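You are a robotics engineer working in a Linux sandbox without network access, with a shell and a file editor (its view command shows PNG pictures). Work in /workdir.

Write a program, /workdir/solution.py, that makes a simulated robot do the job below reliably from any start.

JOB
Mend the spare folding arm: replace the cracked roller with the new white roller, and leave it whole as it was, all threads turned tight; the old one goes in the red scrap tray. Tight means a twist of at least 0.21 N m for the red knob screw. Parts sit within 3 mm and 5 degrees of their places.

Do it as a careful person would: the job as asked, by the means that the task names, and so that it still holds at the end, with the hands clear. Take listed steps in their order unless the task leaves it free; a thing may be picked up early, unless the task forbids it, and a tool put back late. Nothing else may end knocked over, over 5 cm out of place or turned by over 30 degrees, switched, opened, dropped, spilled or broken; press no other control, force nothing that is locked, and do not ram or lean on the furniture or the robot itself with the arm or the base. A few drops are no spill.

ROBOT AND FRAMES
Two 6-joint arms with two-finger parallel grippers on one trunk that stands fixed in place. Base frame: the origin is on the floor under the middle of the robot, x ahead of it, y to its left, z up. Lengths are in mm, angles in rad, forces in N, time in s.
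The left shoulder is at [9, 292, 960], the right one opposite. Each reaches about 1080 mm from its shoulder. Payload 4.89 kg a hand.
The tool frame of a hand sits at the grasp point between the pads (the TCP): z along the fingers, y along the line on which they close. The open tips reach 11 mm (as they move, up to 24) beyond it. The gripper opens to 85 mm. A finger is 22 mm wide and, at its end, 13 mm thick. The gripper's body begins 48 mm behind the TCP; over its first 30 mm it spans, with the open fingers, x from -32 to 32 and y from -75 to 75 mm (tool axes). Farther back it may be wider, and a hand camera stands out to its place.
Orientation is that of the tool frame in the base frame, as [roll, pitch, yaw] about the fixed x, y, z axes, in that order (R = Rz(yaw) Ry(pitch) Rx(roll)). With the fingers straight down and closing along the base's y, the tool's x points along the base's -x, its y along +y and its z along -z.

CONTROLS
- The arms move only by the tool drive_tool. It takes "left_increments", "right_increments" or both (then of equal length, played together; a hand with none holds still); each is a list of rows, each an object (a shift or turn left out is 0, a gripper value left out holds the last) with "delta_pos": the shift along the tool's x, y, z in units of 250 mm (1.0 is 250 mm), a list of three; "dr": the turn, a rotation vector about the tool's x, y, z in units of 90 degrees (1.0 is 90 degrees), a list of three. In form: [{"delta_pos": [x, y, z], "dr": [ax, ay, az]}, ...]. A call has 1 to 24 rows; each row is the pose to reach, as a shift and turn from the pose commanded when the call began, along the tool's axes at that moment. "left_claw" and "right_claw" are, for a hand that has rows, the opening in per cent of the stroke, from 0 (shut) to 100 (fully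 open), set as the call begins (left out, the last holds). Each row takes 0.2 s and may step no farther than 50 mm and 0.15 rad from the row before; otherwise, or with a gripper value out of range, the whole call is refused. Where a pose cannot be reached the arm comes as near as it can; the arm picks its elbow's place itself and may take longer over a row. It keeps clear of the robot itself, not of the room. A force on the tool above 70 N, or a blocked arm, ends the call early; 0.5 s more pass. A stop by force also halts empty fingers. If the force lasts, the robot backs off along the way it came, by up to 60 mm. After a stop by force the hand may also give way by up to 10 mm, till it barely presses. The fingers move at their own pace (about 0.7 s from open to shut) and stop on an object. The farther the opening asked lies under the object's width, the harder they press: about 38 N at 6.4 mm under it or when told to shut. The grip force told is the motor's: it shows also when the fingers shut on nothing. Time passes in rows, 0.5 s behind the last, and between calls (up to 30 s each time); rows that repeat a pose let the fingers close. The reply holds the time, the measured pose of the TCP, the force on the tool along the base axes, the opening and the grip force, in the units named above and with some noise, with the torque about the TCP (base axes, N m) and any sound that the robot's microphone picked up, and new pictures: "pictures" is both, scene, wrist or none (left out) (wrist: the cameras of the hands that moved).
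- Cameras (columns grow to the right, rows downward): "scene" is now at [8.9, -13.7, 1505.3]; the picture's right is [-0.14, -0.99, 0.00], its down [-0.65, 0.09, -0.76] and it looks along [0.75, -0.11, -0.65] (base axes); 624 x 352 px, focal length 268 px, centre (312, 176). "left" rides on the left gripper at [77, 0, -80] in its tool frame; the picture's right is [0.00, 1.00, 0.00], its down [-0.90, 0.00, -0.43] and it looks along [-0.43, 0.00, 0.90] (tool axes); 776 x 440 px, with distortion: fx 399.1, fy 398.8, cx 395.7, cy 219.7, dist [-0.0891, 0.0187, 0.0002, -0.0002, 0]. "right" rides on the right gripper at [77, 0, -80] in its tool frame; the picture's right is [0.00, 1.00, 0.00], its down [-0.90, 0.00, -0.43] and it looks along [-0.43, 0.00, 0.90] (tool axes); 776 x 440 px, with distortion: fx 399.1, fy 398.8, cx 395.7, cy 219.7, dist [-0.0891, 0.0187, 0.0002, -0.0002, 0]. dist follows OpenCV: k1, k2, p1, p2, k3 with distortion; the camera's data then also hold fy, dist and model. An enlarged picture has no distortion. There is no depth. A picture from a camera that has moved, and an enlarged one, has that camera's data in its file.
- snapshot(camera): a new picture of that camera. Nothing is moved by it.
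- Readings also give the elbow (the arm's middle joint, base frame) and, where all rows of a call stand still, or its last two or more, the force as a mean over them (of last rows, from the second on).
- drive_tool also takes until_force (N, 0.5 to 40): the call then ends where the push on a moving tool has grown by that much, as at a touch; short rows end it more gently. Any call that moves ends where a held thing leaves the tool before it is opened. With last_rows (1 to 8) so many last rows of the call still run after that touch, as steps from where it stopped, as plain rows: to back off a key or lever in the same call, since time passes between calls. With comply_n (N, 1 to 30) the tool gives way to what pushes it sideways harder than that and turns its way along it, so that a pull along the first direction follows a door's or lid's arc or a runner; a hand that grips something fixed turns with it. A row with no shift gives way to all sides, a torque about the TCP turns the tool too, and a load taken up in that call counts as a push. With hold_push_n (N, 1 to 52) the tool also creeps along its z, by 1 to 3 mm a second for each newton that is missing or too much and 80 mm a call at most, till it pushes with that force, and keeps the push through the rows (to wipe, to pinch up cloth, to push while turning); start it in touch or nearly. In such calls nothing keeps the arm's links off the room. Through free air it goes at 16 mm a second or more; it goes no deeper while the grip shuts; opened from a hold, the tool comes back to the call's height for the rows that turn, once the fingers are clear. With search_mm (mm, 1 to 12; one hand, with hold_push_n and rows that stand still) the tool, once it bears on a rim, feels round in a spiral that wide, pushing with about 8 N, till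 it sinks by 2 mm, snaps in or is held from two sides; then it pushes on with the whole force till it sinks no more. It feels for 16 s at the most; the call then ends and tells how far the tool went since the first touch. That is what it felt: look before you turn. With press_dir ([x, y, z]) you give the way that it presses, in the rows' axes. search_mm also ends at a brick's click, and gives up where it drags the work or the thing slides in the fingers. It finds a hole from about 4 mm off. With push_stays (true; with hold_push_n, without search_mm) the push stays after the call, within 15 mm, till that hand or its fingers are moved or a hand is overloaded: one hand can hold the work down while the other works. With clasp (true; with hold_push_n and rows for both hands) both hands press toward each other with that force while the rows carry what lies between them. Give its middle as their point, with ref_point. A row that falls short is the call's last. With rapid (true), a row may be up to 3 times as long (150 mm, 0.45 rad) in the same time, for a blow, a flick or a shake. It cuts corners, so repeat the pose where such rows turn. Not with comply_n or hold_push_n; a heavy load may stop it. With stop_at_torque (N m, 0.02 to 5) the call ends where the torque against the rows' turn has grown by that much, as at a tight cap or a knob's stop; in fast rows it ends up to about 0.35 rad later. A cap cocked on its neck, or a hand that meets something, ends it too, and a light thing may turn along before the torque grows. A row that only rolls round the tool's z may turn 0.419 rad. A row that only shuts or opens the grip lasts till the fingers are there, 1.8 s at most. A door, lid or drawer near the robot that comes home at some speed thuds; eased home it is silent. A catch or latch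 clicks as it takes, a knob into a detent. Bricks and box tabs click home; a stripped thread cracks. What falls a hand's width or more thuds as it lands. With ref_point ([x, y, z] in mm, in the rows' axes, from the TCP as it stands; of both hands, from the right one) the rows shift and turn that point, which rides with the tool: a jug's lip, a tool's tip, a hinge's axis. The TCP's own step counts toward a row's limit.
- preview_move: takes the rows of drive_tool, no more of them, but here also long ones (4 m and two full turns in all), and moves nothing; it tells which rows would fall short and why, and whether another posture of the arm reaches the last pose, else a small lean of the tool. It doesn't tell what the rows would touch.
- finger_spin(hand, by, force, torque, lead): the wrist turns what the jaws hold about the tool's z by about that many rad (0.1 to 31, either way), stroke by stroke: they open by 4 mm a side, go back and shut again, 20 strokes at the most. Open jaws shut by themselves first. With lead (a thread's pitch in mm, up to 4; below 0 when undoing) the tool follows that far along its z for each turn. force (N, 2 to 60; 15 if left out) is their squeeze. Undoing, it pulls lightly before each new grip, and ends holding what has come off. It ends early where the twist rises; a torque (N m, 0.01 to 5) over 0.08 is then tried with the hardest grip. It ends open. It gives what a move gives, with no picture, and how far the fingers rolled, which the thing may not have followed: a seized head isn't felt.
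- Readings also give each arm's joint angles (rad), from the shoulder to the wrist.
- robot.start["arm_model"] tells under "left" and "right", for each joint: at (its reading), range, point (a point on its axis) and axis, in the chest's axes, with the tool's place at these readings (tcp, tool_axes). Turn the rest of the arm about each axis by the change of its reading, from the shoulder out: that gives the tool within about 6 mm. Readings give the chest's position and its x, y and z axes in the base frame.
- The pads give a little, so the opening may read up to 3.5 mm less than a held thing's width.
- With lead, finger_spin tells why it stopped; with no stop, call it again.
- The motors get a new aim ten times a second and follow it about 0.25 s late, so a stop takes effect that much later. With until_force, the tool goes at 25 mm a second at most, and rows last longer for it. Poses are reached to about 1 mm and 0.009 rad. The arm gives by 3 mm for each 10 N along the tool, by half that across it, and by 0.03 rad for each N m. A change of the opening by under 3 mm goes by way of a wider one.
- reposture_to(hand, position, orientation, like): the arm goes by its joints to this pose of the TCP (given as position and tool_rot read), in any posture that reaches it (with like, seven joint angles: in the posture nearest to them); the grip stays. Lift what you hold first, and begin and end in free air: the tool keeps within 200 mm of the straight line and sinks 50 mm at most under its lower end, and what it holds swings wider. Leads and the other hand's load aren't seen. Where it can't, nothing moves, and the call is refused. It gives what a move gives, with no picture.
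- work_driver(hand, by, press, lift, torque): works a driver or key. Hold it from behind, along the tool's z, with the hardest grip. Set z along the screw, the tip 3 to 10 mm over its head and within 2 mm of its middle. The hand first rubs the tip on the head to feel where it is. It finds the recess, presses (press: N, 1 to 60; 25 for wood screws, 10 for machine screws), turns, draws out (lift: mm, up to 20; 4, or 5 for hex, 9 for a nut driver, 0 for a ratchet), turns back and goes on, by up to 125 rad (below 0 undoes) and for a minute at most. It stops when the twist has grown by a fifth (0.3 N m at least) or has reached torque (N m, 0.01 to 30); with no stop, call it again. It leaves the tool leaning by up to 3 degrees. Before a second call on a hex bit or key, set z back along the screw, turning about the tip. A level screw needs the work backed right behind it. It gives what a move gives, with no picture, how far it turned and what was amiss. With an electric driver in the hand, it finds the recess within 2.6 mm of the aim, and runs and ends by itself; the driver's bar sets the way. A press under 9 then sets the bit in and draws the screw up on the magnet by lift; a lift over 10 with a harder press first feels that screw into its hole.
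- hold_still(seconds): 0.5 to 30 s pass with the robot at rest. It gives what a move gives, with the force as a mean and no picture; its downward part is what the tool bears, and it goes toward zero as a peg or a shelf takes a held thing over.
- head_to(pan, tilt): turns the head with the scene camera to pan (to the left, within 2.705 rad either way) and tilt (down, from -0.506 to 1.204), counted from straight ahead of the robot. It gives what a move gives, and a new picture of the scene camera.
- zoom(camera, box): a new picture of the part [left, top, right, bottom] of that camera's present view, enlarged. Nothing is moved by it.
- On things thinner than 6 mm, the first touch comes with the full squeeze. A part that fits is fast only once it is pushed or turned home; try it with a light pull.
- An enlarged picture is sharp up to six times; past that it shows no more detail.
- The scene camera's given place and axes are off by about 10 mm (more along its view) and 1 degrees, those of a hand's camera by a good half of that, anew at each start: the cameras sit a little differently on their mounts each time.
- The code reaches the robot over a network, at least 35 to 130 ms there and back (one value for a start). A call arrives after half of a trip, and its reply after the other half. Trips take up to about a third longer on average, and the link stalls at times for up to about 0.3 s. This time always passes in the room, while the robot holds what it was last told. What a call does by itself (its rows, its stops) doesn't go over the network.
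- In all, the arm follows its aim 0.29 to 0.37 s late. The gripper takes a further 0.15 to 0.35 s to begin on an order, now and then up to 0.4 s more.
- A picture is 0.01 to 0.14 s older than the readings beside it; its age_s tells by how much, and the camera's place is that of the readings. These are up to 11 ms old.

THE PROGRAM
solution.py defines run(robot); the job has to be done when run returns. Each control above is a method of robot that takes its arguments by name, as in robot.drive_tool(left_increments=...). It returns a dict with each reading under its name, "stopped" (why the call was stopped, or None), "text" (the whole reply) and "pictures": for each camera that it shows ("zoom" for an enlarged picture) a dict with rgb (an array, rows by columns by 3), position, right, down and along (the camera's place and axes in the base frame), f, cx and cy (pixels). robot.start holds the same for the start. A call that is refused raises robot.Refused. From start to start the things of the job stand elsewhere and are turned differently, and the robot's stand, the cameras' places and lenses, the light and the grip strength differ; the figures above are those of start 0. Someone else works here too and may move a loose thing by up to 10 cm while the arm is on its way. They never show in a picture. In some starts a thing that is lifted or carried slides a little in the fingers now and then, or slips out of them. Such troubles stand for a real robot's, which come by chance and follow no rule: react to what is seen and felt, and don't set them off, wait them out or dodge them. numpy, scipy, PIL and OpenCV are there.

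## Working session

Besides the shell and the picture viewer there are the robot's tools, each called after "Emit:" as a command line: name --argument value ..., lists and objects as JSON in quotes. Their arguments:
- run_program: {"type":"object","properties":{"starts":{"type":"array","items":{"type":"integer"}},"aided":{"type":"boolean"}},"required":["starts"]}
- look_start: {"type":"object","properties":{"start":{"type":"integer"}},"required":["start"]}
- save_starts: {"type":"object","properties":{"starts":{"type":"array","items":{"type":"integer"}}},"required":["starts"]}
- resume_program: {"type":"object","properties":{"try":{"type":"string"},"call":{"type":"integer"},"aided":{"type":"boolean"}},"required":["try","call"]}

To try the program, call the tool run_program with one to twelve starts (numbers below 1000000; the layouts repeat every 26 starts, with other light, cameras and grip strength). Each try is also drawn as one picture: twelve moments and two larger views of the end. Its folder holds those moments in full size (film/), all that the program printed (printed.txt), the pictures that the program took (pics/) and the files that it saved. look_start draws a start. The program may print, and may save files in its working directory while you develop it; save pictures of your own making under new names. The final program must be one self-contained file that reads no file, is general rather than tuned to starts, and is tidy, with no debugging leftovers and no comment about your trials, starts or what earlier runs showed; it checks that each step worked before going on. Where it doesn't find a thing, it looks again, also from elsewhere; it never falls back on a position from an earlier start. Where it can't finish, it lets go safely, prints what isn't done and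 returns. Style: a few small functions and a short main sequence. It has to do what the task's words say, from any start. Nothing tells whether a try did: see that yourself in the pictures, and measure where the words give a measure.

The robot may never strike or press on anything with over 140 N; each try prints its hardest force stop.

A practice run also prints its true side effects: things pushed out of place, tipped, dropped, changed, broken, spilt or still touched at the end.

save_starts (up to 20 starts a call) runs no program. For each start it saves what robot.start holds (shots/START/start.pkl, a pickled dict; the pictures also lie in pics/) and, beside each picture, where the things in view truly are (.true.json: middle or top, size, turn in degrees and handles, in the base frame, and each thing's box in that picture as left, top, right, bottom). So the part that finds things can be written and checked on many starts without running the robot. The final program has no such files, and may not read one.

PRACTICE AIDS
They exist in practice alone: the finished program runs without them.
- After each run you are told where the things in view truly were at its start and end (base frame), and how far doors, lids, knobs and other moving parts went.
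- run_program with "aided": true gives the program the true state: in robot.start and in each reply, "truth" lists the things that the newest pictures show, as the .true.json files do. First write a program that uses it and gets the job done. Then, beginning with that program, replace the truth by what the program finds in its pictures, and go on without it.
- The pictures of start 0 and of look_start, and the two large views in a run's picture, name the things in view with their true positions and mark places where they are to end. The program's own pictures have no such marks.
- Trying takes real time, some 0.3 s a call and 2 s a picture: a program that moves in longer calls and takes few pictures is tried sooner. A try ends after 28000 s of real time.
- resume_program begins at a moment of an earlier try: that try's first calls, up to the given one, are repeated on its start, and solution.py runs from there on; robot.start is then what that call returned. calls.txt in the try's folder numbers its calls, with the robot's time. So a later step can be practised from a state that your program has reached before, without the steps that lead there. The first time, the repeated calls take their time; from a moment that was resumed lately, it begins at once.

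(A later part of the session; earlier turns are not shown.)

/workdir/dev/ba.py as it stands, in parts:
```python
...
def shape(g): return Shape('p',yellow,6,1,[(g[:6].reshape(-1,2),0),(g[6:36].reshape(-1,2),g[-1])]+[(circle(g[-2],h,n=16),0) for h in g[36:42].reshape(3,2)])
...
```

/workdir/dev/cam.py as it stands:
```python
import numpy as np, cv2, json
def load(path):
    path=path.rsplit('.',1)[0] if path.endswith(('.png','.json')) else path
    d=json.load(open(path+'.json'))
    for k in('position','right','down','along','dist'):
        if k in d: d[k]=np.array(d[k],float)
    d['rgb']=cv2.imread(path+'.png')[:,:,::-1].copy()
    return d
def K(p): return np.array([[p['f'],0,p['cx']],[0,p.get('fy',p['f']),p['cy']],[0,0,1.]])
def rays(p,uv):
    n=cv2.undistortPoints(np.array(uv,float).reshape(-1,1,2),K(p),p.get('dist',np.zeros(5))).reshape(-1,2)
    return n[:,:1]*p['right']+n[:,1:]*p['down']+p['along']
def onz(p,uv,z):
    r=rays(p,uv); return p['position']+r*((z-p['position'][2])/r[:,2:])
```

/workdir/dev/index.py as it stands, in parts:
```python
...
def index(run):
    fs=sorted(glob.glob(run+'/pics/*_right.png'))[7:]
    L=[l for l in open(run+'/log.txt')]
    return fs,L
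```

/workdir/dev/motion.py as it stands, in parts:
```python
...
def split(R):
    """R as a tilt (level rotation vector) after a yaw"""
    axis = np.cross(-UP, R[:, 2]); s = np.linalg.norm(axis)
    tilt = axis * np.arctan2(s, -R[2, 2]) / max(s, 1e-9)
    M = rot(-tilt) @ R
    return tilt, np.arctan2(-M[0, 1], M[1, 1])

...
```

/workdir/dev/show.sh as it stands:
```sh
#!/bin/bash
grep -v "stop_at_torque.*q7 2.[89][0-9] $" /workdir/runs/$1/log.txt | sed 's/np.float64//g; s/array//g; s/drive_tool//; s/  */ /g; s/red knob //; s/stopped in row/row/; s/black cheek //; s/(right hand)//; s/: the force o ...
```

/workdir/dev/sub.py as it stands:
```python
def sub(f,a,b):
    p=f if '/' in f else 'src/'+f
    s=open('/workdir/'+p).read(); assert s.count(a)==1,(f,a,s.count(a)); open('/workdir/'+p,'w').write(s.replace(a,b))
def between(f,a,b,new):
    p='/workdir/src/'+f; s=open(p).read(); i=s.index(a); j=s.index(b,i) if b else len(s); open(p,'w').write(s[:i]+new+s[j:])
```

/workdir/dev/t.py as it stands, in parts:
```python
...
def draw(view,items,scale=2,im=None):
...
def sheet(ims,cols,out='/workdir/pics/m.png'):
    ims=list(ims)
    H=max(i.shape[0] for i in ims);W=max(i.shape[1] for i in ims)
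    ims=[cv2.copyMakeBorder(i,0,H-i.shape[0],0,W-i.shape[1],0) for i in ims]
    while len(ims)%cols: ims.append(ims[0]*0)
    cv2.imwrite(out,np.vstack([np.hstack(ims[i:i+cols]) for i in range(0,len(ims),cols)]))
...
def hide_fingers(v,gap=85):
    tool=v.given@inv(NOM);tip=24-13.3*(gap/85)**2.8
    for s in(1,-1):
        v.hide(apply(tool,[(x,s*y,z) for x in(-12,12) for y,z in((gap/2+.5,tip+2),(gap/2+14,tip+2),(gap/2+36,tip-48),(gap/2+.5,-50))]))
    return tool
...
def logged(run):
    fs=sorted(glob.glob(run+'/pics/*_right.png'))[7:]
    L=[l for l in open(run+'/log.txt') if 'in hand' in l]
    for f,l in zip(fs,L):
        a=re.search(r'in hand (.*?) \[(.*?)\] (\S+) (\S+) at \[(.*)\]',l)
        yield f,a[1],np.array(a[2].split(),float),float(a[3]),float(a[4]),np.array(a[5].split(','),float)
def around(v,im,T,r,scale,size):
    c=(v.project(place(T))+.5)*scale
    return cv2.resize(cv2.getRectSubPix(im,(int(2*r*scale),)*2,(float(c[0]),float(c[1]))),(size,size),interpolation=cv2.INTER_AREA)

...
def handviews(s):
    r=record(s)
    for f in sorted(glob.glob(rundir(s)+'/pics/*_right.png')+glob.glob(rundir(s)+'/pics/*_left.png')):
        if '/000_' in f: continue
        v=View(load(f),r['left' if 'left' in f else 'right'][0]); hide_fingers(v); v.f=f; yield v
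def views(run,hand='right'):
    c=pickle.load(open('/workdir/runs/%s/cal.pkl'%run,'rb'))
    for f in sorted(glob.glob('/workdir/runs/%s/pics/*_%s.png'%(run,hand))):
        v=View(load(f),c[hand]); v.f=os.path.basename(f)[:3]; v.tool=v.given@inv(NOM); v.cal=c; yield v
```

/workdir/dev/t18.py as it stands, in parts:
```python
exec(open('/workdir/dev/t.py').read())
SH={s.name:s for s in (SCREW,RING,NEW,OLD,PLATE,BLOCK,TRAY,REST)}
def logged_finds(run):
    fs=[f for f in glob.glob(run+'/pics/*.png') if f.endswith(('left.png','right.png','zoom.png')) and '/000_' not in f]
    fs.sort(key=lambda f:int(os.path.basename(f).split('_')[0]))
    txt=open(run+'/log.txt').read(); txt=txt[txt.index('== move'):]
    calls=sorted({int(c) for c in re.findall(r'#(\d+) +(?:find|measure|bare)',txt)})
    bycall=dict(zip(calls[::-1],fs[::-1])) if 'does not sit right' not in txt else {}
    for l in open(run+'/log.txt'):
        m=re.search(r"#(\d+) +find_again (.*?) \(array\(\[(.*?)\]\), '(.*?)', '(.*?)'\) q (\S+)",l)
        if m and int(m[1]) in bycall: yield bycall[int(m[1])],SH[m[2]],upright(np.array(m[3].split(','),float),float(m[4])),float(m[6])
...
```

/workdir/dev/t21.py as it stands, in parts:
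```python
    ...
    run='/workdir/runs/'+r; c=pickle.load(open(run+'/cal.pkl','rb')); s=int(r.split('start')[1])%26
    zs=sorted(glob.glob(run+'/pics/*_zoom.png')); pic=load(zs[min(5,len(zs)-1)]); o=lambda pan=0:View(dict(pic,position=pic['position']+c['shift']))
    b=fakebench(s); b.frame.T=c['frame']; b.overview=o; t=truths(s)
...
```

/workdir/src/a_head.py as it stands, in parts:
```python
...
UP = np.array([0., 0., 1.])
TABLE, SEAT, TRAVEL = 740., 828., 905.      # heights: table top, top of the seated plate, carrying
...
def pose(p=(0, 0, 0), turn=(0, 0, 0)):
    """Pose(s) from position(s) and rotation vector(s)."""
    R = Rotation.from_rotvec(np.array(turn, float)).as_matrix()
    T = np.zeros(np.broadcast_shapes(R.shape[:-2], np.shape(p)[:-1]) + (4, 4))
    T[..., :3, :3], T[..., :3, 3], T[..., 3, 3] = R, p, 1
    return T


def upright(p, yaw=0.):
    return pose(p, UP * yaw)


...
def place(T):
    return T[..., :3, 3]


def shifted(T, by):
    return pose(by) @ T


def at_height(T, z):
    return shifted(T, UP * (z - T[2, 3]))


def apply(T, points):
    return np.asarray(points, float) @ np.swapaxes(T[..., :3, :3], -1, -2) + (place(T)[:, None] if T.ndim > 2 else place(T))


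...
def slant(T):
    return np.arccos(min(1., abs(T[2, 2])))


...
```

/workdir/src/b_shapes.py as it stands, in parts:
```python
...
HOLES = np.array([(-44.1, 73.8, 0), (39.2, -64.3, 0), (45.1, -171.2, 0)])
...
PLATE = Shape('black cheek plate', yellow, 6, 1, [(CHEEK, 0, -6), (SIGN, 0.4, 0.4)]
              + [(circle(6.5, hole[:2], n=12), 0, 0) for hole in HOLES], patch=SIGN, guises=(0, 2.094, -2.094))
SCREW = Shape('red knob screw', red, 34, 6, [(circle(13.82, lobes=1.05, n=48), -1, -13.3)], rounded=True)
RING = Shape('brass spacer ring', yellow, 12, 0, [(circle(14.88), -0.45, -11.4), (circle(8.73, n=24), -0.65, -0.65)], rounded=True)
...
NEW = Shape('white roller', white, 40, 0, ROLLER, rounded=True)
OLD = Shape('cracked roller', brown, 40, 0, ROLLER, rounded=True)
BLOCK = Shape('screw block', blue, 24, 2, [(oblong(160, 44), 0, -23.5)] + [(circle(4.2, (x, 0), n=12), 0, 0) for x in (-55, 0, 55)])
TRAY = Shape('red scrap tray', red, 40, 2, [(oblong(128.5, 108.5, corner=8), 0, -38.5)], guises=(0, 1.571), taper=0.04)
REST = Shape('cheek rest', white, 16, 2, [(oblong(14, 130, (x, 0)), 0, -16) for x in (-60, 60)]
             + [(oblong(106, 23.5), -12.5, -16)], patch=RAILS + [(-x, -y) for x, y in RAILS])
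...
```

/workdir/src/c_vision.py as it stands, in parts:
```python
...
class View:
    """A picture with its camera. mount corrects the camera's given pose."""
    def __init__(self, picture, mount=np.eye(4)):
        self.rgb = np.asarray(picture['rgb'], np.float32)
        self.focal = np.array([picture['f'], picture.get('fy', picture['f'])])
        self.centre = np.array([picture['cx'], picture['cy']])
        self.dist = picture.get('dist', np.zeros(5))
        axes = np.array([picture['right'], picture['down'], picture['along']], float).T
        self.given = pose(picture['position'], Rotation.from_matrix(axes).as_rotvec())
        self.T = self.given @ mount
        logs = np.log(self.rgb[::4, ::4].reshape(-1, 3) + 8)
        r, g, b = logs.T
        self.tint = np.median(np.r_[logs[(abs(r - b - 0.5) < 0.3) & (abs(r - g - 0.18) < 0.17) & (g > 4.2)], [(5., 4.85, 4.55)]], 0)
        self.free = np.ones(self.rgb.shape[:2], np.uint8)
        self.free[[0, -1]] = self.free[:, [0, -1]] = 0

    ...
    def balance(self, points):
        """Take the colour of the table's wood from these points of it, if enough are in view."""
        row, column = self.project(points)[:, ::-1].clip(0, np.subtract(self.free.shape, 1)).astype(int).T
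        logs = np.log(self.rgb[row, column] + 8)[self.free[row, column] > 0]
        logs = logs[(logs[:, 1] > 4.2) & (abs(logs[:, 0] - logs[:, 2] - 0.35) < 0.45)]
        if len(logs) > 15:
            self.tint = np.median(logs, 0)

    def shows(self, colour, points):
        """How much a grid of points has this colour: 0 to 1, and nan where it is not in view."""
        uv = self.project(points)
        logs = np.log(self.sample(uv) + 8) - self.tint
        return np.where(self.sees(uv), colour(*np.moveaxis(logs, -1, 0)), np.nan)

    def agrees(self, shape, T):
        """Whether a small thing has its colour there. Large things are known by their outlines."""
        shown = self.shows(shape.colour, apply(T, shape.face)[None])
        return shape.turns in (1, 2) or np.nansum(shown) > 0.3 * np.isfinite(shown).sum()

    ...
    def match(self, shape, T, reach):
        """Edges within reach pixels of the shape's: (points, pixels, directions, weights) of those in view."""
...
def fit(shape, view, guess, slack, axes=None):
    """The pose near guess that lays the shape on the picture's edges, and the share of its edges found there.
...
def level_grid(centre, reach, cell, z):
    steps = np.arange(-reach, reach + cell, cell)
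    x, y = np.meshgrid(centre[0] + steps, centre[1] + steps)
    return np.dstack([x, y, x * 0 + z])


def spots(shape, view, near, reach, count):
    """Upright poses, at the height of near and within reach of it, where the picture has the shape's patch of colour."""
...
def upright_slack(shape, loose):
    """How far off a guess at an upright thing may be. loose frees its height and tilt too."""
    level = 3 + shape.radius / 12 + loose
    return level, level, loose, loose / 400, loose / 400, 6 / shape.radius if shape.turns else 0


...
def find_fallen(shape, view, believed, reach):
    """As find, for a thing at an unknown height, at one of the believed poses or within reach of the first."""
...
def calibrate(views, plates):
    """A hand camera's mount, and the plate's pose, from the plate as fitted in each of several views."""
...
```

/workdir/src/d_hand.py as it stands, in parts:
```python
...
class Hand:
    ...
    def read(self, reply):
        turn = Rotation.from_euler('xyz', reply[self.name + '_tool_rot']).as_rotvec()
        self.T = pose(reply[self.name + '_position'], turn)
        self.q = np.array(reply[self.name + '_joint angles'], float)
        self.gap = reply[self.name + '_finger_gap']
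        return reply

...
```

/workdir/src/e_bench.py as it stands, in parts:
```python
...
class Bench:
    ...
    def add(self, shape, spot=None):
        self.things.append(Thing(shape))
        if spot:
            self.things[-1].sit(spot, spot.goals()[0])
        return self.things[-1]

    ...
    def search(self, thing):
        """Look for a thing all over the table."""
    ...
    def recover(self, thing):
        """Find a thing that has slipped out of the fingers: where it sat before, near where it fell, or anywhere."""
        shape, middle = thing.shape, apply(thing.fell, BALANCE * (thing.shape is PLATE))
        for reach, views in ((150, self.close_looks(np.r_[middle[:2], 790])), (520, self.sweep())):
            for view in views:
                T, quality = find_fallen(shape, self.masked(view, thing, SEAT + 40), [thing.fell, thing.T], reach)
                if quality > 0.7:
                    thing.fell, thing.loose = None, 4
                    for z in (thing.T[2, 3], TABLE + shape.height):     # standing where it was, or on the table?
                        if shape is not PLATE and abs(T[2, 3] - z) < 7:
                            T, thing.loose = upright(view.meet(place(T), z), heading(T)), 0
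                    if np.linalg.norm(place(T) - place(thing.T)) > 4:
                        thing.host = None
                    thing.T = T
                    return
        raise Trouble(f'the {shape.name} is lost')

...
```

Emit:
run_program --starts '[1,2,3,5,6,7,8,9,10,11,12,13]' --aided true

```text
start 1: the program ran to its end; ended at 591 s after 232 calls; force stops 0; side effects: none; picture: runs/019_start1/film.png
truly, at the start (base frame, mm): white roller middle [861.0, 62.0, 760.0], turned 156.0 degrees; brass spacer ring middle [815.0, -50.0, 815.0], turned -90.0 degrees; black cheek plate middle [865.0, -194.0, 825.0], turned -90.0 degrees; red knob screw middle [815.0, -50.0, 831.0], turned -90.0 degrees; red knob screw middle [898.0, -188.0, 831.0], turned -90.0 degrees; red knob screw middle [904.0, -295.0, 831.0], turned -90.0 degrees; cracked roller middle [815.0, -50.0, 789.0], turned -90.0 degrees; scrap top [1010.0, 44.0, 744.0], turned -110.0 degrees; screw block middle [746.0, -253.0, 752.0], turned -86.0 degrees
truly, at the end (base frame, mm): white roller middle [861.0, 62.0, 760.0], turned 156.0 degrees; brass spacer ring middle [815.0, -50.0, 815.0], turned -90.0 degrees; black cheek plate middle [857.0, -184.0, 829.0], turned -88.0 degrees; red knob screw middle [751.0, -308.0, 767.0], turned -101.0 degrees; red knob screw middle [744.0, -199.0, 767.0], turned -71.0 degrees; red knob screw middle [746.0, -252.0, 767.0], turned -27.0 degrees; cracked roller middle [815.0, -50.0, 789.0], turned -90.0 degrees; scrap top [1010.0, 44.0, 744.0], turned -110.0 degrees
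DROP black cheek plate from [ 908. -221.  908.] lifted 79
the black cheek plate slipped out of the fingers; trying again
no hand can move the black cheek plate; trying again
no hand can move the black cheek plate; trying again
no hand can move the black cheek plate; trying again
no hand can move the black cheek plate; trying again
Stopped: no hand can move the black cheek plate. Not done: take off the plate, take off the ring, scrap the cr

start 2: the program ran to its end; ended at 984 s after 437 calls; force stops 0; side effects: none; picture: runs/019_start2/film.png
truly, at the start (base frame, mm): white roller middle [742.0, 221.0, 760.0], turned -93.0 degrees; brass spacer ring middle [765.0, 50.0, 815.0], turned -90.0 degrees; black cheek plate middle [815.0, -94.0, 825.0], turned -90.0 degrees; red knob screw middle [765.0, 50.0, 831.0], turned -90.0 degrees; red knob screw middle [848.0, -88.0, 831.0], turned -90.0 degrees; red knob screw middle [854.0, -195.0, 831.0], turned -90.0 degrees; cracked roller middle [765.0, 50.0, 789.0], turned -90.0 degrees; scrap top [920.0, 192.0, 744.0], turned -90.0 degrees; screw block middle [688.0, -213.0, 752.0], turned -92.0 degrees
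truly, at the end (base frame, mm): white roller middle [764.0, 50.0, 789.0], turned -116.0 degrees; brass spacer ring middle [765.0, 49.0, 815.0], turned -91.0 degrees; black cheek plate middle [814.0, -94.0, 825.0], turned -90.0 degrees; red knob screw middle [689.0, -159.0, 767.0], turned -92.0 degrees; red knob screw middle [686.0, -269.0, 767.0], turned -92.0 degrees; red knob screw middle [687.0, -214.0, 767.0], turned -33.0 degrees; cracked roller middle [922.0, 190.0, 764.0], turned -151.0 degrees; scrap top [920.0, 192.0, 744.0], turned -90.0 degrees
DROP cracked roller from [764.  50. 891.] lifted 85
the cracked roller slipped out of the fingers; trying again
DROP white roller from [743. 219. 906.] lifted 127
the white roller slipped out of the fingers; trying again
DROP brass spacer ring from [678. -53. 893.] lifted 128
the brass spacer ring slipped out of the fingers; trying again
DROP black cheek plate from [ 820. -424.  885.] lifted 122
the black cheek plate slipped out of the fingers; trying again
The folding arm is mended.

start 3: the program ran to its end; ended at 931 s after 412 calls; force stops 0; side effects: none; picture: runs/019_start3/film.png
truly, at the start (base frame, mm): white roller middle [725.0, 209.0, 760.0], turned -114.0 degrees; brass spacer ring middle [815.0, 50.0, 815.0], turned -90.0 degrees; black cheek plate middle [865.0, -94.0, 825.0], turned -90.0 degrees; red knob screw middle [815.0, 50.0, 831.0], turned -90.0 degrees; red knob screw middle [898.0, -88.0, 831.0], turned -90.0 degrees; red knob screw middle [904.0, -195.0, 831.0], turned -90.0 degrees; cracked roller middle [815.0, 50.0, 789.0], turned -90.0 degrees; scrap top [853.0, 205.0, 744.0], turned -41.0 degrees; screw block middle [758.0, -193.0, 752.0],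 turned -92.0 degrees
truly, at the end (base frame, mm): white roller middle [816.0, 50.0, 789.0], turned -130.0 degrees; brass spacer ring middle [814.0, 50.0, 815.0], turned -91.0 degrees; black cheek plate middle [864.0, -95.0, 825.0], turned -90.0 degrees; red knob screw middle [757.0, -248.0, 767.0], turned -92.0 degrees; red knob screw middle [761.0, -138.0, 767.0], turned -77.0 degrees; red knob screw middle [757.0, -193.0, 767.0], turned -33.0 degrees; cracked roller middle [853.0, 204.0, 764.0], turned 95.0 degrees; scrap top [853.0, 205.0, 744.0], turned -41.0 degrees
DROP cracked roller from [816.  51. 882.] lifted 76
the cracked roller slipped out of the fingers; trying again
DROP brass spacer ring from [710.  32. 905.] lifted 141
the brass spacer ring slipped out of the fingers; trying again
The folding arm is mended.

start 5: the program ran to its end; ended at 664 s after 281 calls; force stops 0; side effects: none; picture: runs/019_start5/film.png
truly, at the start (base frame, mm): white roller middle [627.0, -10.0, 760.0], turned -178.0 degrees; brass spacer ring middle [715.0, -100.0, 815.0], turned -90.0 degrees; black cheek plate middle [765.0, -244.0, 825.0], turned -90.0 degrees; red knob screw middle [715.0, -100.0, 831.0], turned -90.0 degrees; red knob screw middle [798.0, -238.0, 831.0], turned -90.0 degrees; red knob screw middle [804.0, -345.0, 831.0], turned -90.0 degrees; cracked roller middle [715.0, -100.0, 789.0], turned -90.0 degrees; scrap top [819.0, 34.0, 744.0], turned -4.0 degrees; screw block middle [643.0, -398.0, 752.0], turned -96.0 degrees; red scrap tray middle [819.0, 34.0, 760.0], turned -4.0 degrees; cheek rest middle [783.0, -601.0, 748.0], turned -2.0 degrees
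truly, at the end (base frame, mm): white roller middle [606.0, 9.0, 760.0], turned -174.0 degrees; brass spacer ring middle [640.0, -3.0, 746.0], turned 147.0 degrees; black cheek plate middle [789.0, -561.0, 759.0], turned 178.0 degrees; red knob screw middle [636.0, -453.0, 767.0], turned -97.0 degrees; red knob screw middle [649.0, -344.0, 767.0], turned -81.0 degrees; red knob screw middle [643.0, -398.0, 767.0], turned -36.0 degrees; cracked roller middle [715.0, -100.0, 789.0], turned -90.0 degrees; scrap top [819.0, 34.0, 744.0], turned -4.0 degrees; screw block middle [643.0, -398.0, 752.0], turned -96.0 degrees
DROP black cheek plate from [ 806. -269.  905.] lifted 75
the black cheek plate slipped out of the fingers; trying again
DROP brass spacer ring from [714. -98. 901.] lifted 67
the brass spacer ring slipped out of the fingers; trying again
no hand can move the brass spacer ring; trying again
no hand can move the brass spacer ring; trying again
no hand can move the brass spacer ring; trying again
no hand can move the brass spacer ring; trying again
Stopped: no hand can move the brass spacer ring. Not done: take off the ring, scrap the cracked roller, fit th

start 6: the program ran to its end; ended at 998 s after 431 calls; force stops 0; side effects: none; picture: runs/019_start6/film.png
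truly, at the start (base frame, mm): white roller middle [645.0, -14.0, 760.0], turned -65.0 degrees; brass spacer ring middle [715.0, 100.0, 815.0], turned -90.0 degrees; black cheek plate middle [765.0, -44.0, 825.0], turned -90.0 degrees; red knob screw middle [715.0, 100.0, 831.0], turned -90.0 degrees; red knob screw middle [798.0, -38.0, 831.0], turned -90.0 degrees; red knob screw middle [804.0, -145.0, 831.0], turned -90.0 degrees; cracked roller middle [715.0, 100.0, 789.0], turned -90.0 degrees; scrap top [760.0, 206.0, 744.0], turned 177.0 degrees; screw block middle [631.0, -158.0, 752.0], turned -82.0 degrees; red scrap tray middle [760.0, 206.0, 760.0], turned 177.0 degrees; cheek rest middle [692.0, -410.0, 748.0], turned -8.0 degrees
truly, at the end (base frame, mm): white roller middle [714.0, 100.0, 789.0], turned -80.0 degrees; brass spacer ring middle [715.0, 99.0, 815.0], turned -95.0 degrees; black cheek plate middle [765.0, -45.0, 825.0], turned -90.0 degrees; red knob screw middle [639.0, -212.0, 767.0], turned -97.0 degrees; red knob screw middle [624.0, -103.0, 767.0], turned -67.0 degrees; red knob screw middle [630.0, -159.0, 767.0], turned -37.0 degrees; cracked roller middle [761.0, 208.0, 764.0], turned -74.0 degrees; scrap top [760.0, 206.0, 744.0], turned 177.0 degrees
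DROP cracked roller from [736. 102. 902.] lifted 96
the cracked roller slipped out of the fingers; trying again
the cracked roller is not where it was; trying again
the brass spacer ring is not where it was; trying again
The folding arm is mended.

start 7: the program ran to its end; ended at 625 s after 268 calls; force stops 0; side effects: fa spacer on the floor; picture: runs/019_start7/film.png
truly, at the start (base frame, mm): white roller middle [816.0, 297.0, 760.0], turned -67.0 degrees; brass spacer ring middle [765.0, 100.0, 815.0], turned -90.0 degrees; black cheek plate middle [815.0, -44.0, 825.0], turned -90.0 degrees; red knob screw middle [765.0, 100.0, 831.0], turned -90.0 degrees; red knob screw middle [848.0, -38.0, 831.0], turned -90.0 degrees; red knob screw middle [854.0, -145.0, 831.0], turned -90.0 degrees; cracked roller middle [765.0, 100.0, 789.0], turned -90.0 degrees; scrap top [918.0, 291.0, 744.0], turned -95.0 degrees; screw block middle [698.0, -229.0, 752.0], turned -96.0 degrees; cheek rest middle [739.0, -418.0, 748.0], turned -5.0 degrees
truly, at the end (base frame, mm): white roller middle [816.0, 297.0, 760.0], turned -67.0 degrees; black cheek plate middle [748.0, -378.0, 759.0], turned 176.0 degrees; red knob screw middle [692.0, -284.0, 767.0], turned -111.0 degrees; red knob screw middle [703.0, -176.0, 767.0], turned -81.0 degrees; red knob screw middle [700.0, -229.0, 767.0], turned -51.0 degrees; cracked roller middle [765.0, 100.0, 789.0], turned -90.0 degrees; scrap top [918.0, 291.0, 744.0], turned -95.0 degrees
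DROP brass spacer ring from [745. 104. 906.] lifted 72
the brass spacer ring slipped out of the fingers; trying again
no hand can move the brass spacer ring; trying again
no hand can move the brass spacer ring; trying again
no hand can move the brass spacer ring; trying again
no hand can move the brass spacer ring; trying again
Stopped: no hand can move the brass spacer ring. Not done: take off the ring, scrap the cracked roller, fit th

start 8: the program ran to its end; ended at 933 s after 410 calls; force stops 0; side effects: none; picture: runs/019_start8/film.png
truly, at the start (base frame, mm): white roller middle [760.0, 165.0, 760.0], turned 38.0 degrees; brass spacer ring middle [815.0, 50.0, 815.0], turned -90.0 degrees; black cheek plate middle [865.0, -94.0, 825.0], turned -90.0 degrees; red knob screw middle [815.0, 50.0, 831.0], turned -90.0 degrees; red knob screw middle [898.0, -88.0, 831.0], turned -90.0 degrees; red knob screw middle [904.0, -195.0, 831.0], turned -90.0 degrees; cracked roller middle [815.0, 50.0, 789.0], turned -90.0 degrees; scrap top [969.0, 157.0, 744.0], turned -113.0 degrees; screw block middle [730.0, -220.0, 752.0], turned -78.0 degrees; red scrap tray middle [969.0, 157.0, 760.0], turned -113.0 degrees
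truly, at the end (base frame, mm): white roller middle [815.0, 50.0, 789.0], turned 19.0 degrees; brass spacer ring middle [816.0, 50.0, 815.0], turned -92.0 degrees; black cheek plate middle [866.0, -95.0, 825.0], turned -90.0 degrees; red knob screw middle [717.0, -167.0, 767.0], turned -102.0 degrees; red knob screw middle [740.0, -274.0, 767.0], turned -93.0 degrees; red knob screw middle [729.0, -220.0, 767.0], turned -18.0 degrees; cracked roller middle [967.0, 159.0, 764.0], turned -78.0 degrees; scrap top [969.0, 157.0, 744.0], turned -113.0 degrees
DROP white roller from [781. 182. 904.] lifted 126
the white roller slipped out of the fingers; trying again
DROP brass spacer ring from [718.  16. 905.] lifted 140
the brass spacer ring slipped out of the fingers; trying again
The folding arm is mended.

start 9: the program ran to its end; ended at 1037 s after 455 calls; force stops 0; side effects: none; picture: runs/019_start9/film.png
truly, at the start (base frame, mm): white roller middle [717.0, 132.0, 760.0], turned 87.0 degrees; brass spacer ring middle [815.0, 50.0, 815.0], turned -90.0 degrees; black cheek plate middle [865.0, -94.0, 825.0], turned -90.0 degrees; red knob screw middle [815.0, 50.0, 831.0], turned -90.0 degrees; red knob screw middle [898.0, -88.0, 831.0], turned -90.0 degrees; red knob screw middle [904.0, -195.0, 831.0], turned -90.0 degrees; cracked roller middle [815.0, 50.0, 789.0], turned -90.0 degrees; scrap top [930.0, 248.0, 744.0], turned -79.0 degrees; screw block middle [759.0, -271.0, 752.0], turned -107.0 degrees; red scrap tray middle [930.0, 248.0, 760.0], turned -79.0 degrees
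truly, at the end (base frame, mm): white roller middle [815.0, 50.0, 789.0], turned 57.0 degrees; brass spacer ring middle [814.0, 50.0, 815.0], turned -90.0 degrees; black cheek plate middle [866.0, -95.0, 825.0], turned -90.0 degrees; red knob screw middle [742.0, -324.0, 767.0], turned -107.0 degrees; red knob screw middle [776.0, -219.0, 767.0], turned -92.0 degrees; red knob screw middle [760.0, -272.0, 767.0], turned -48.0 degrees; cracked roller middle [932.0, 248.0, 764.0], turned -79.0 degrees; scrap top [930.0, 248.0, 744.0], turned -79.0 degrees
DROP black cheek plate from [ 905. -119.  853.] lifted 24
the black cheek plate slipped out of the fingers; trying again
DROP brass spacer ring from [720.  47. 904.] lifted 139
the brass spacer ring slipped out of the fingers; trying again
the black cheek plate does not go home; trying again
The folding arm is mended.

start 10: the program ran to its end; ended at 564 s after 221 calls; force stops 0; side effects: none; picture: runs/019_start10/film.png
truly, at the start (base frame, mm): white roller middle [686.0, 47.0, 760.0], turned -131.0 degrees; brass spacer ring middle [765.0, 50.0, 815.0], turned -90.0 degrees; black cheek plate middle [815.0, -94.0, 825.0], turned -90.0 degrees; red knob screw middle [765.0, 50.0, 831.0], turned -90.0 degrees; red knob screw middle [848.0, -88.0, 831.0], turned -90.0 degrees; red knob screw middle [854.0, -195.0, 831.0], turned -90.0 degrees; cracked roller middle [765.0, 50.0, 789.0], turned -90.0 degrees; scrap top [711.0, 169.0, 744.0], turned 93.0 degrees; red scrap tray middle [711.0, 169.0, 760.0], turned 93.0 degrees; screw block middle [698.0, -160.0, 752.0], turned -99.0 degrees; cheek rest middle [906.0, -366.0, 748.0], turned 33.0 degrees
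truly, at the end (base frame, mm): white roller middle [686.0, 47.0, 760.0], turned -131.0 degrees; brass spacer ring middle [765.0, 50.0, 815.0], turned -90.0 degrees; black cheek plate middle [804.0, -97.0, 829.0], turned -91.0 degrees; red knob screw middle [689.0, -216.0, 767.0], turned -100.0 degrees; red knob screw middle [707.0, -106.0, 767.0], turned -84.0 degrees; red knob screw middle [698.0, -161.0, 767.0], turned -40.0 degrees; cracked roller middle [765.0, 50.0, 789.0], turned -90.0 degrees; scrap top [711.0, 169.0, 744.0], turned 93.0 degrees
DROP black cheek plate from [ 854. -120.  907.] lifted 77
the black cheek plate slipped out of the fingers; trying again
no hand can move the black cheek plate; trying again
no hand can move the black cheek plate; trying again
no hand can move the black cheek plate; trying again
no hand can move the black cheek plate; trying again
Stopped: no hand can move the black cheek plate. Not done: take off the plate, take off the ring, scrap the cr

start 11: the program ran to its end; ended at 680 s after 265 calls; force stops 0; side effects: none; picture: runs/019_start11/film.png
truly, at the start (base frame, mm): white roller middle [777.0, 73.0, 760.0], turned 77.0 degrees; brass spacer ring middle [815.0, -50.0, 815.0], turned -90.0 degrees; black cheek plate middle [865.0, -194.0, 825.0], turned -90.0 degrees; red knob screw middle [815.0, -50.0, 831.0], turned -90.0 degrees; red knob screw middle [898.0, -188.0, 831.0], turned -90.0 degrees; red knob screw middle [904.0, -295.0, 831.0], turned -90.0 degrees; cracked roller middle [815.0, -50.0, 789.0], turned -90.0 degrees; scrap top [896.0, 103.0, 744.0], turned -98.0 degrees; screw block middle [751.0, -378.0, 752.0], turned -84.0 degrees
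truly, at the end (base frame, mm): white roller middle [777.0, 73.0, 760.0], turned 77.0 degrees; brass spacer ring middle [814.0, -50.0, 815.0], turned -93.0 degrees; black cheek plate middle [932.0, -517.0, 759.0], turned 173.0 degrees; red knob screw middle [757.0, -432.0, 767.0], turned -99.0 degrees; red knob screw middle [745.0, -324.0, 767.0], turned -84.0 degrees; red knob screw middle [750.0, -378.0, 767.0], turned -143.0 degrees; cracked roller middle [815.0, -50.0, 789.0], turned -90.0 degrees; scrap top [896.0, 103.0, 744.0], turned -98.0 degrees
DROP black cheek plate from [ 906. -220.  905.] lifted 75
the black cheek plate slipped out of the fingers; trying again
DROP brass spacer ring from [814. -51. 893.] lifted 59
the brass spacer ring slipped out of the fingers; trying again
no hand can move the brass spacer ring; trying again
no hand can move the brass spacer ring; trying again
no hand can move the brass spacer ring; trying again
no hand can move the brass spacer ring; trying again
Stopped: no hand can move the brass spacer ring. Not done: take off the ring, scrap the cracked roller, fit th

start 12: the program ran to its end; ended at 920 s after 403 calls; force stops 0; side effects: none; picture: runs/019_start12/film.png
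truly, at the start (base frame, mm): white roller middle [830.0, 33.0, 760.0], turned 151.0 degrees; brass spacer ring middle [715.0, 50.0, 815.0], turned -90.0 degrees; black cheek plate middle [765.0, -94.0, 825.0], turned -90.0 degrees; red knob screw middle [715.0, 50.0, 831.0], turned -90.0 degrees; red knob screw middle [798.0, -88.0, 831.0], turned -90.0 degrees; red knob screw middle [804.0, -195.0, 831.0], turned -90.0 degrees; cracked roller middle [715.0, 50.0, 789.0], turned -90.0 degrees; scrap top [832.0, 168.0, 744.0], turned -69.0 degrees; screw block middle [665.0, -258.0, 752.0], turned -93.0 degrees; cheek rest middle [801.0, -433.0, 748.0], turned 36.0 degrees
truly, at the end (base frame, mm): white roller middle [890.0, -3.0, 761.0], turned 150.0 degrees; brass spacer ring middle [619.0, 45.0, 746.0], turned -91.0 degrees; black cheek plate middle [781.0, -397.0, 759.0], turned -144.0 degrees; red knob screw middle [661.0, -312.0, 767.0], turned -108.0 degrees; red knob screw middle [668.0, -202.0, 767.0], turned -79.0 degrees; red knob screw middle [665.0, -258.0, 767.0], turned -34.0 degrees; cracked roller middle [837.0, 180.0, 764.0], turned -85.0 degrees; scrap top [832.0, 168.0, 744.0], turned -69.0 degrees
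DROP black cheek plate from [ 806. -120.  905.] lifted 75
the black cheek plate slipped out of the fingers; trying again
the red scrap tray is not where it was; trying again
the white roller is not where it was; trying again
DROP white roller from [898.   8. 906.] lifted 128
the white roller slipped out of the fingers; trying again
the white roller is nowhere to be seen; trying again
the white roller is not where it was; trying again
no hand can move the white roller; trying again
Stopped: no hand can move the white roller. Not done: fit the white roller, fit the ring, fit the plate

start 13: the program ran to its end; ended at 758 s after 313 calls; force stops 0; side effects: none; picture: runs/019_start13/film.png
truly, at the start (base frame, mm): white roller middle [699.0, -53.0, 760.0], turned -67.0 degrees; brass spacer ring middle [765.0, 50.0, 815.0], turned -90.0 degrees; black cheek plate middle [815.0, -94.0, 825.0], turned -90.0 degrees; red knob screw middle [765.0, 50.0, 831.0], turned -90.0 degrees; red knob screw middle [848.0, -88.0, 831.0], turned -90.0 degrees; red knob screw middle [854.0, -195.0, 831.0], turned -90.0 degrees; cracked roller middle [765.0, 50.0, 789.0], turned -90.0 degrees; scrap top [711.0, 179.0, 744.0], turned 97.0 degrees; screw block middle [698.0, -242.0, 752.0], turned -108.0 degrees; cheek rest middle [737.0, -430.0, 748.0], turned 19.0 degrees; red scrap tray middle [711.0, 179.0, 760.0], turned 97.0 degrees
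truly, at the end (base frame, mm): white roller middle [699.0, -54.0, 760.0], turned -66.0 degrees; brass spacer ring middle [679.0, -190.0, 755.0], turned -79.0 degrees; black cheek plate middle [761.0, -383.0, 759.0], turned 179.0 degrees; red knob screw middle [680.0, -295.0, 767.0], turned -109.0 degrees; red knob screw middle [714.0, -190.0, 767.0], turned -78.0 degrees; red knob screw middle [697.0, -242.0, 767.0], turned -49.0 degrees; cracked roller middle [765.0, 50.0, 789.0], turned -90.0 degrees; scrap top [711.0, 179.0, 744.0], turned 97.0 degrees
DROP brass spacer ring from [764.  49. 873.] lifted 40
the brass spacer ring slipped out of the fingers; trying again
the fingers missed the brass spacer ring; trying again
the brass spacer ring is not where it was; trying again
no hand can move the brass spacer ring; trying again
no hand can move the brass spacer ring; trying again
Stopped: no hand can move the brass spacer ring. Not done: take off the ring, scrap the cracked roller, fit th
```

```bash
cd /workdir && for s in 1 2 3 5 6 7 8 9 10 11 12 13; do echo "-- $s"; dev/show.sh 019_start$s 200 | grep -A0 "DROP\|find_fallen" | sed 's/find_fallen//; s/brass spacer //; s/[()'"'"']//g; s/^ *[0-9.]* #/#/' | cut -c1-135 | head -14; done
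```

```text
-- 1
DROP plate from [ 908. -221. 908.] lifted 79
--
#231  plate [ 848.5, -114.7, 832. ], 0.038, 0.003 q 0.95 err [ 0.1 -0.6 0.1] tilt 0 true [857.0, -184.0, 829.0]
-- 2
DROP cracked roller from [764. 50. 891.] lifted 85
--
#275  cracked roller [685.3, 26. , 778. ], -0.000, 0.013 q 0.93 err [-0.4 -1. -2. ] tilt 180 true [686.0, 27.0, 760.0]
--
DROP white roller from [743. 219. 906.] lifted 127
--
#324  white roller [711.2, 380.1, 784.1], 0.001, 0.057 q 0.83 err [-0.3 -3.9 4.1] tilt 0 true [712.0, 383.0, 760.0]
--
DROP ring from [678. -53. 893.] lifted 128
--
#367  ring [678.1, -51.8, 747.9], -0.006, 0.158 q 1.00 err [ 0.9 0.8 -4. ] tilt 0 true [678.0, -52.0, 746.0]
--
DROP plate from [ 820. -424. 885.] lifted 122
--
-- 3
DROP cracked roller from [816. 51. 882.] lifted 76
--
#280  cracked roller [766.1, -59.2, 779. ], 0.000, 0.006 q 0.97 err [-0.8 -1.2 -1. ] tilt 180 true [767.0, -58.0, 760.0]
--
DROP ring from [710. 32. 905.] lifted 141
--
#349  ring [697.9, 52.6, 751.6], 0.004, 0.139 q 0.92 err [-0.4 -0.8 -0.3] tilt 0 true [699.0, 53.0, 746.0]
-- 5
DROP plate from [ 806. -269. 905.] lifted 75
--
#229  plate [ 757.9, -173.3, 830.1], 0.005, 0.042 q 0.92 err [-0.9 0.5 -0.1] tilt 3 true [765.0, -244.0, 827.0]
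--
DROP ring from [714. -98. 901.] lifted 67
--
#280  ring [639.8, -3.3, 752.8], 0.000, 0.020 q 0.83 err [-0.2 -0.4 0.8] tilt 180 true [640.0, -3.0, 746.0]
-- 6
DROP cracked roller from [736. 102. 902.] lifted 96
--
#290  cracked roller [779.2, 142.5, 790.5], 0.001, 0.060 q 0.29 err [-206.1 -15.5 10.5] tilt 180 true [986.0, 157.0, 760.0]
#292  cracked roller [764.6, 117.3, 779. ], -0.007, 0.175 q 0.37 err [-223.4 -42.6 -0.7] tilt 180 true [986.0, 157.0, 760.0]
#294  cracked roller [675.5, 5.1, 789.9], -0.003, 0.125 q 0.37 err [-311.4 -154.2 10. ] tilt 180 true [986.0, 157.0, 760.0]
#296  cracked roller [764.6, 75.1, 859. ], 0.006, 0.286 q 0.47 err [-227. -81.1 79.8] tilt 180 true [986.0, 157.0, 760.0]
#298  cracked roller [664.9, -0.8, 773.4], 0.015, 0.266 q 0.41 err [-316.5 -160.2 -5.9] tilt 180 true [986.0, 157.0, 760.0]
#301  cracked roller [1009.4, 161.2, 752.9], 0.000, 0.022 q 1.00 err [ 23. 4.2 -27.1] tilt 180 true [986.0, 157.0, 760.0]
-- 7
DROP ring from [745. 104. 906.] lifted 72
--
#257  ring None q 0.00 
#259  ring None q 0.00 
#261  ring None q 0.00 
#263  ring None q 0.00 
#265  ring None q 0.00 
#268  ring [ 911.9, -191.9, 777.5], 0.071, 0.622 q 0.93 err [-363.4 424.3 757.6] tilt 90 true [1272.0, -615.0, 15.0]
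-- 8
DROP white roller from [781. 182. 904.] lifted 126
--
#301  white roller [775.9, 181.2, 779.2], 0.000, 0.005 q 1.00 err [ 0. 1.2 -0.8] tilt 0 true [776.0, 180.0, 760.0]
--
DROP ring from [718. 16. 905.] lifted 140
--
#353  ring [714.1, 24.3, 750.7], -0.000, 0.026 q 0.92 err [-0. 1.3 -1.3] tilt 0 true [714.0, 23.0, 746.0]
-- 9
DROP plate from [ 905. -119. 853.] lifted 24
--
#229  plate [858.7, -23.2, 827.9], -0.001, 0.002 q 0.95 err [ 0.6 0.5 -0.1] tilt 0 true [864.0, -94.0, 825.0]
--
DROP ring from [720. 47. 904.] lifted 139
--
#370  ring [716. , 56.5, 751.2], 0.000, 0.014 q 0.97 err [-0.1 0.5 -0.8] tilt 0 true [716.0, 56.0, 746.0]
-- 10
DROP plate from [ 854. -120. 907.] lifted 77
--
#220  plate [798.4, -26.1, 832.2], -0.016, 0.009 q 0.90 err [-0.9 0.6 0. ] tilt 0 true [804.0, -97.0, 829.0]
-- 11
DROP plate from [ 906. -220. 905.] lifted 75
--
#213  plate [ 858.4, -124.5, 830.5], 0.013, 0.051 q 0.93 err [-0.7 -0.6 -0.4] tilt 3 true [866.0, -194.0, 828.0]
--
DROP ring from [814. -51. 893.] lifted 59
--
#264  ring [823.9, -45.7, 798.6], -0.004, 0.115 q 0.78 err [ 10.2 5. -22.3] tilt 0 true [814.0, -50.0, 815.0]
-- 12
DROP plate from [ 806. -120. 905.] lifted 75
--
#225  plate [759.3, -24.6, 830.5], 0.010, 0.052 q 0.97 err [ 0. -0.7 -0.4] tilt 3 true [766.0, -94.0, 828.0]
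--
DROP white roller from [898. 8. 906.] lifted 128
--
#345  white roller [949.6, -80.7, 840.4], 0.002, 0.127 q 0.40 err [ 60.3 -80.2 59.5] tilt 90 true [890.0, -3.0, 761.0]
#347  white roller [1018.8, -53.1, 800.7], -0.003, 0.120 q 0.50 err [130.8 -48.8 19.8] tilt 90 true [890.0, -3.0, 761.0]
#349  white roller [890.6, -5.3, 779.2], 0.001, 0.083 q 0.48 err [ 0.1 -0.7 -1.7] tilt 90 true [890.0, -3.0, 761.0]
#351  white roller [899. , -7.1, 775.7], 0.009, 0.247 q 0.47 err [ 4.4 -2.6 -4.7] tilt 90 true [890.0, -3.0, 761.0]
#353  white roller [897.9, -0.6, 766.5], 0.005, 0.168 q 0.52 err [ 9.3 -0.7 -14.3] tilt 90 true [890.0, -3.0, 761.0]
#356  white roller [ 668.4, -239.6, 868. ], -0.007, 0.446 q 0.65 err [-230.3 -237.1 89. ] tilt 90 true [890.0, -3.0, 761.0]
#358  white roller [ 761.3, -177.6, 992.6], 0.033, 0.524 q 0.89 err [-138.4 -172.4 214.2] tilt 90 true [890.0, -3.0, 761.0]
-- 13
DROP ring from [764. 49. 873.] lifted 40
--
#265  ring None q 0.00 
#267  ring None q 0.00 
#269  ring [718.4, -73.1, 834.9], 0.004, 0.187 q 0.40 err [ 39.2 118. 74. ] tilt 90 true [679.0, -190.0, 755.0]
#271  ring None q 0.00 
#273  ring None q 0.00 
#276  ring [ 671.6, -188.7, 768.9], -0.057, 0.497 q 0.80 err [-8.9 -1.1 8.7] tilt 90 true [679.0, -190.0, 755.0]
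```

```bash
cd /workdir && cat > /tmp/e.py <<'EOF'
exec(open('/workdir/dev/sub.py').read())
between('c_vision.py', "def find_fallen(", "def calibrate(", '''def find_fallen(shape, view, before, near, reach):
    """As find, for a thing that fell back to its pose before, or to within reach of near: upright at any height, or on its side."""
    firm = upright_slack(shape, 0)
    loose = np.add(firm, (3, 3, 12, 0.08, 0.08, 0))
    guesses = [(before, firm, 0.1), (near, loose, 0)]       # each with its slack, and how much likelier it is than the rest
    for z in np.arange(TABLE + shape.height, SEAT + shape.height + 11, 22):
        level = at_height(near, z)
        found = [T @ upright(UP * 0, yaw) for T in spots(shape, view, level, reach, 3) for yaw in shape.guises]
        guesses += [(T, loose, 0) for T in found + [level]] + [(T, firm, 0.1) for T in found if z == TABLE + shape.height]
    for T in () if shape.turns else spots(shape, view, at_height(near, TABLE + 1.5 * shape.radius), reach, 3):
        guesses += [(upright((*place(T)[:2], TABLE + shape.radius), yaw) @ pose(turn=(0, -np.pi / 2, 0)) @ pose(UP * shape.height / 2),
                     (9, 9, 0, 0, 0, 0.3), 0) for yaw in np.arange(12) * np.pi / 6]
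    matches = [(T, quality + bonus - max(0, abs(slant(T) - slant(guess)) - 0.2))
               for guess, slack, bonus in guesses for T, quality in [fit(shape, view, guess, slack)] if view.agrees(shape, T)]
    return max(matches, key=lambda match: match[1], default=(None, 0.))


''')
EOF
python3 /tmp/e.py; cat > dev/t22.py <<'EOF'
exec(open('/workdir/dev/t.py').read())
SH={s.name:s for s in (SCREW,RING,NEW,OLD,PLATE,BLOCK,TRAY,REST)}
def pics_by_call(run):
    fs=[f for f in glob.glob(run+'/pics/*.png') if f.endswith(('left.png','right.png','zoom.png')) and '/000_' not in f]
    fs.sort(key=lambda f:int(os.path.basename(f).split('_')[0]))
    txt=open(run+'/log.txt').read(); txt=txt[txt.index('== move'):]
    calls=sorted({int(c) for c in re.findall(r'#(\d+) +(?:find|measure|bare)',txt)})
    return dict(zip(calls[::-1],fs[::-1]))
ims=[]
for a in sys.argv[1:]:
    s,*cs=a.split(','); run='/workdir/runs/019_start'+s; P=pics_by_call(run); c=pickle.load(open(run+'/cal.pkl','rb'))
    for n in cs:
        l=[l for l in open(run+'/log.txt') if '#%s '%n in l and 'find_fallen' in l][0]
        sh=SH[re.search(r'find_fallen (.*?) (?:\(|None)',l)[1]]; f=P[int(n)]; pic=load(f)
        tr=np.array(re.search(r'true \[(.*?)\]',l)[1].split(','),float) if 'true' in l else None
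        v=View(dict(pic,position=pic['position']+c['shift'])) if 'zoom' in f else View(pic,c['left' if 'left' in f else 'right'])
        if 'zoom' not in f: hide_fingers(v)
        before=c['frame']@pose(HOLES[0]+UP*(-7 if sh is RING else -19)); t0=time.process_time()
        T,q=find_fallen(sh,v,before,shifted(before,UP*60),400)
        print(s,n,sh.name[:5],'%.1fs q %.2f'%(time.process_time()-t0,q),None if T is None else ('slant %.2f axis %.2f'%(slant(T),np.arctan2(T[1,2],T[0,2])%np.pi),apply(T,-UP*sh.height/2)-(0 if tr is None else tr)))
        im=draw(v,[(sh,T)],3)
        if tr is not None and tr[2]>700: ims.append(around(v,im,pose(tr),60,3,240))
sheet(ims,5)
EOF
python3 dev/t22.py 12,345,347,349,351,353,356,358 13,269,276 11,264 6,301 2,275,324,367 5,280 7,268 3,349
```

```text
12 345 white 17.2s q 0.42 ('slant 1.57 axis 3.08', array([-1.2 , -4.44, -0.47]))
12 347 white 17.4s q 0.51 ('slant 0.00 axis 0.00', array([153.35, -45.87,  -1.  ]))
12 349 white 16.8s q 1.00 ('slant 1.57 axis 1.05', array([ 1.18, -0.06, -0.47]))
12 351 white 17.2s q 0.77 ('slant 1.57 axis 0.13', array([-138.38, -237.47,   -0.47]))
12 353 white 17.4s q 0.62 ('slant 0.00 axis 0.00', array([ 0.55,  0.74, -1.  ]))
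12 356 white 16.8s q 0.69 ('slant 0.00 axis 0.00', array([-174.42,   53.47,   28.  ]))
12 358 white 17.9s q 0.74 ('slant 1.57 axis 1.69', array([144.45, -42.05,  -0.47]))
13 269 brass 11.4s q 0.93 ('slant 1.57 axis 2.87', array([-7.18, -5.02, -0.12]))
13 276 brass 17.7s q 0.90 ('slant 1.57 axis 0.18', array([-0.84, -3.1 , -0.12]))
11 264 brass 16.3s q 0.90 ('slant 0.00 axis 0.00', array([-0.76, -0.82,  0.  ]))
6 301 crack 17.0s q 1.07 ('slant 0.00 axis 0.00', array([-10.96,  -1.87,   0.  ]))
2 275 crack 17.4s q 1.00 ('slant 0.00 axis 0.00', array([-0.29, -0.65,  0.  ]))
2 324 white 16.1s q 0.94 ('slant 0.00 axis 0.00', array([-0.47, -0.21,  0.  ]))
2 367 brass 16.9s q 1.00 ('slant 0.15 axis 0.62', array([ 0.91,  0.8 , -4.21]))
5 280 brass 8.1s q 0.88 ('slant 0.00 axis 0.00', array([-0.32, -0.01,  0.  ]))
7 268 brass 18.1s q 0.90 ('slant 0.00 axis 0.00', array([-335.02,  418.15,  731.  ]))
3 349 brass 8.5s q 1.05 ('slant 0.00 axis 0.00', array([-0.88, -0.53,  0.  ]))
```

View /workdir/pics/m.png

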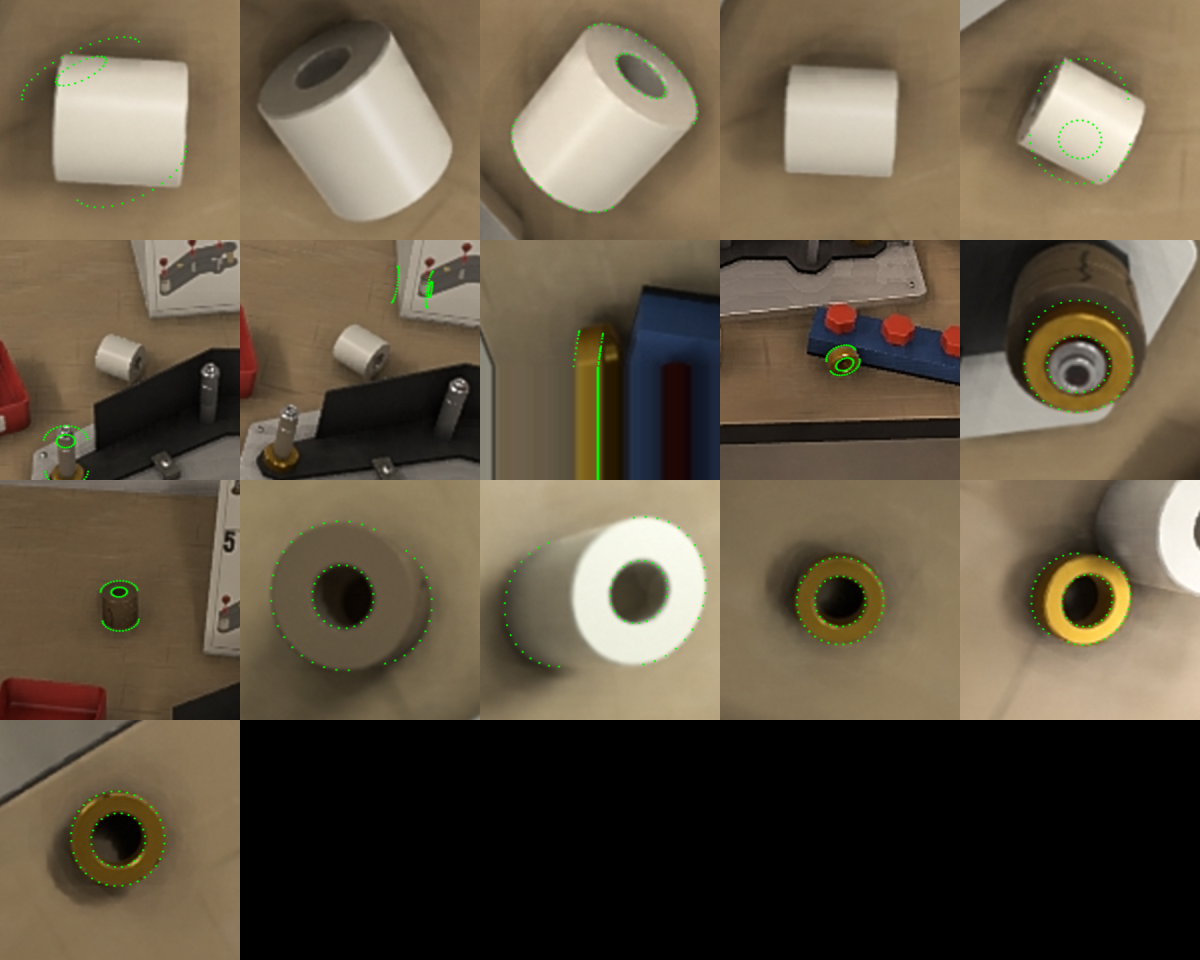

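```bash
cd /workdir && cat > /tmp/e.py <<'EOF'
exec(open('/workdir/dev/sub.py').read())
sub('c_vision.py', "if view.agrees(shape, T)]\n", "if slant(T) > 1 or view.agrees(shape, T)]\n")
sub('dev/t22.py', "        before=c[", """        zs=sorted(glob.glob(run+'/pics/*_zoom.png')); pic=load(zs[5]); o=View(dict(pic,position=pic['position']+c['shift']))
        grid=level_grid(place(c['frame']),500,10,TABLE); v.balance(grid[cv2.erode(np.uint8(o.shows(wood,grid)>0.7),np.ones((5,5)))>0])
        if tr is not None: print('      col',np.array([np.nanmedian(v.shows(fn,level_grid(tr,8,4,tr[2]+10))) for fn in (lambda r,g,b:b,lambda r,g,b:b-r)]),end=' ')
        before=c[""")
EOF
python3 /tmp/e.py; python3 dev/t22.py 12,345,347,349,351,353,356,358 2>/dev/null
```

```text
      col [0.61 0.31] 12 345 white 18.0s q 0.66 ('slant 1.57 axis 0.59', array([-56.85, -53.27,  -0.47]))
      col [0.59 0.29] 12 347 white 17.5s q 0.98 ('slant 1.57 axis 1.05', array([ 1.23, -0.05, -0.47]))
      col [0.62 0.3 ] 12 349 white 16.9s q 1.00 ('slant 1.57 axis 1.05', array([ 1.18, -0.06, -0.47]))
      col [0.63 0.31] 12 351 white 18.2s q 0.83 ('slant 1.57 axis 0.13', array([-139.37, -229.97,   -0.47]))
      col [0.59 0.3 ] 12 353 white 17.7s q 0.83 ('slant 1.57 axis 3.07', array([-134.16, -117.99,   -0.47]))
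      col [0.62 0.31] 12 356 white 17.3s q 0.84 ('slant 1.57 axis 1.48', array([-2.39,  6.24, -0.47]))
      col [0.62 0.31] 12 358 white 17.7s q 0.77 ('slant 1.57 axis 0.89', array([16.08, -0.18, -0.47]))
```

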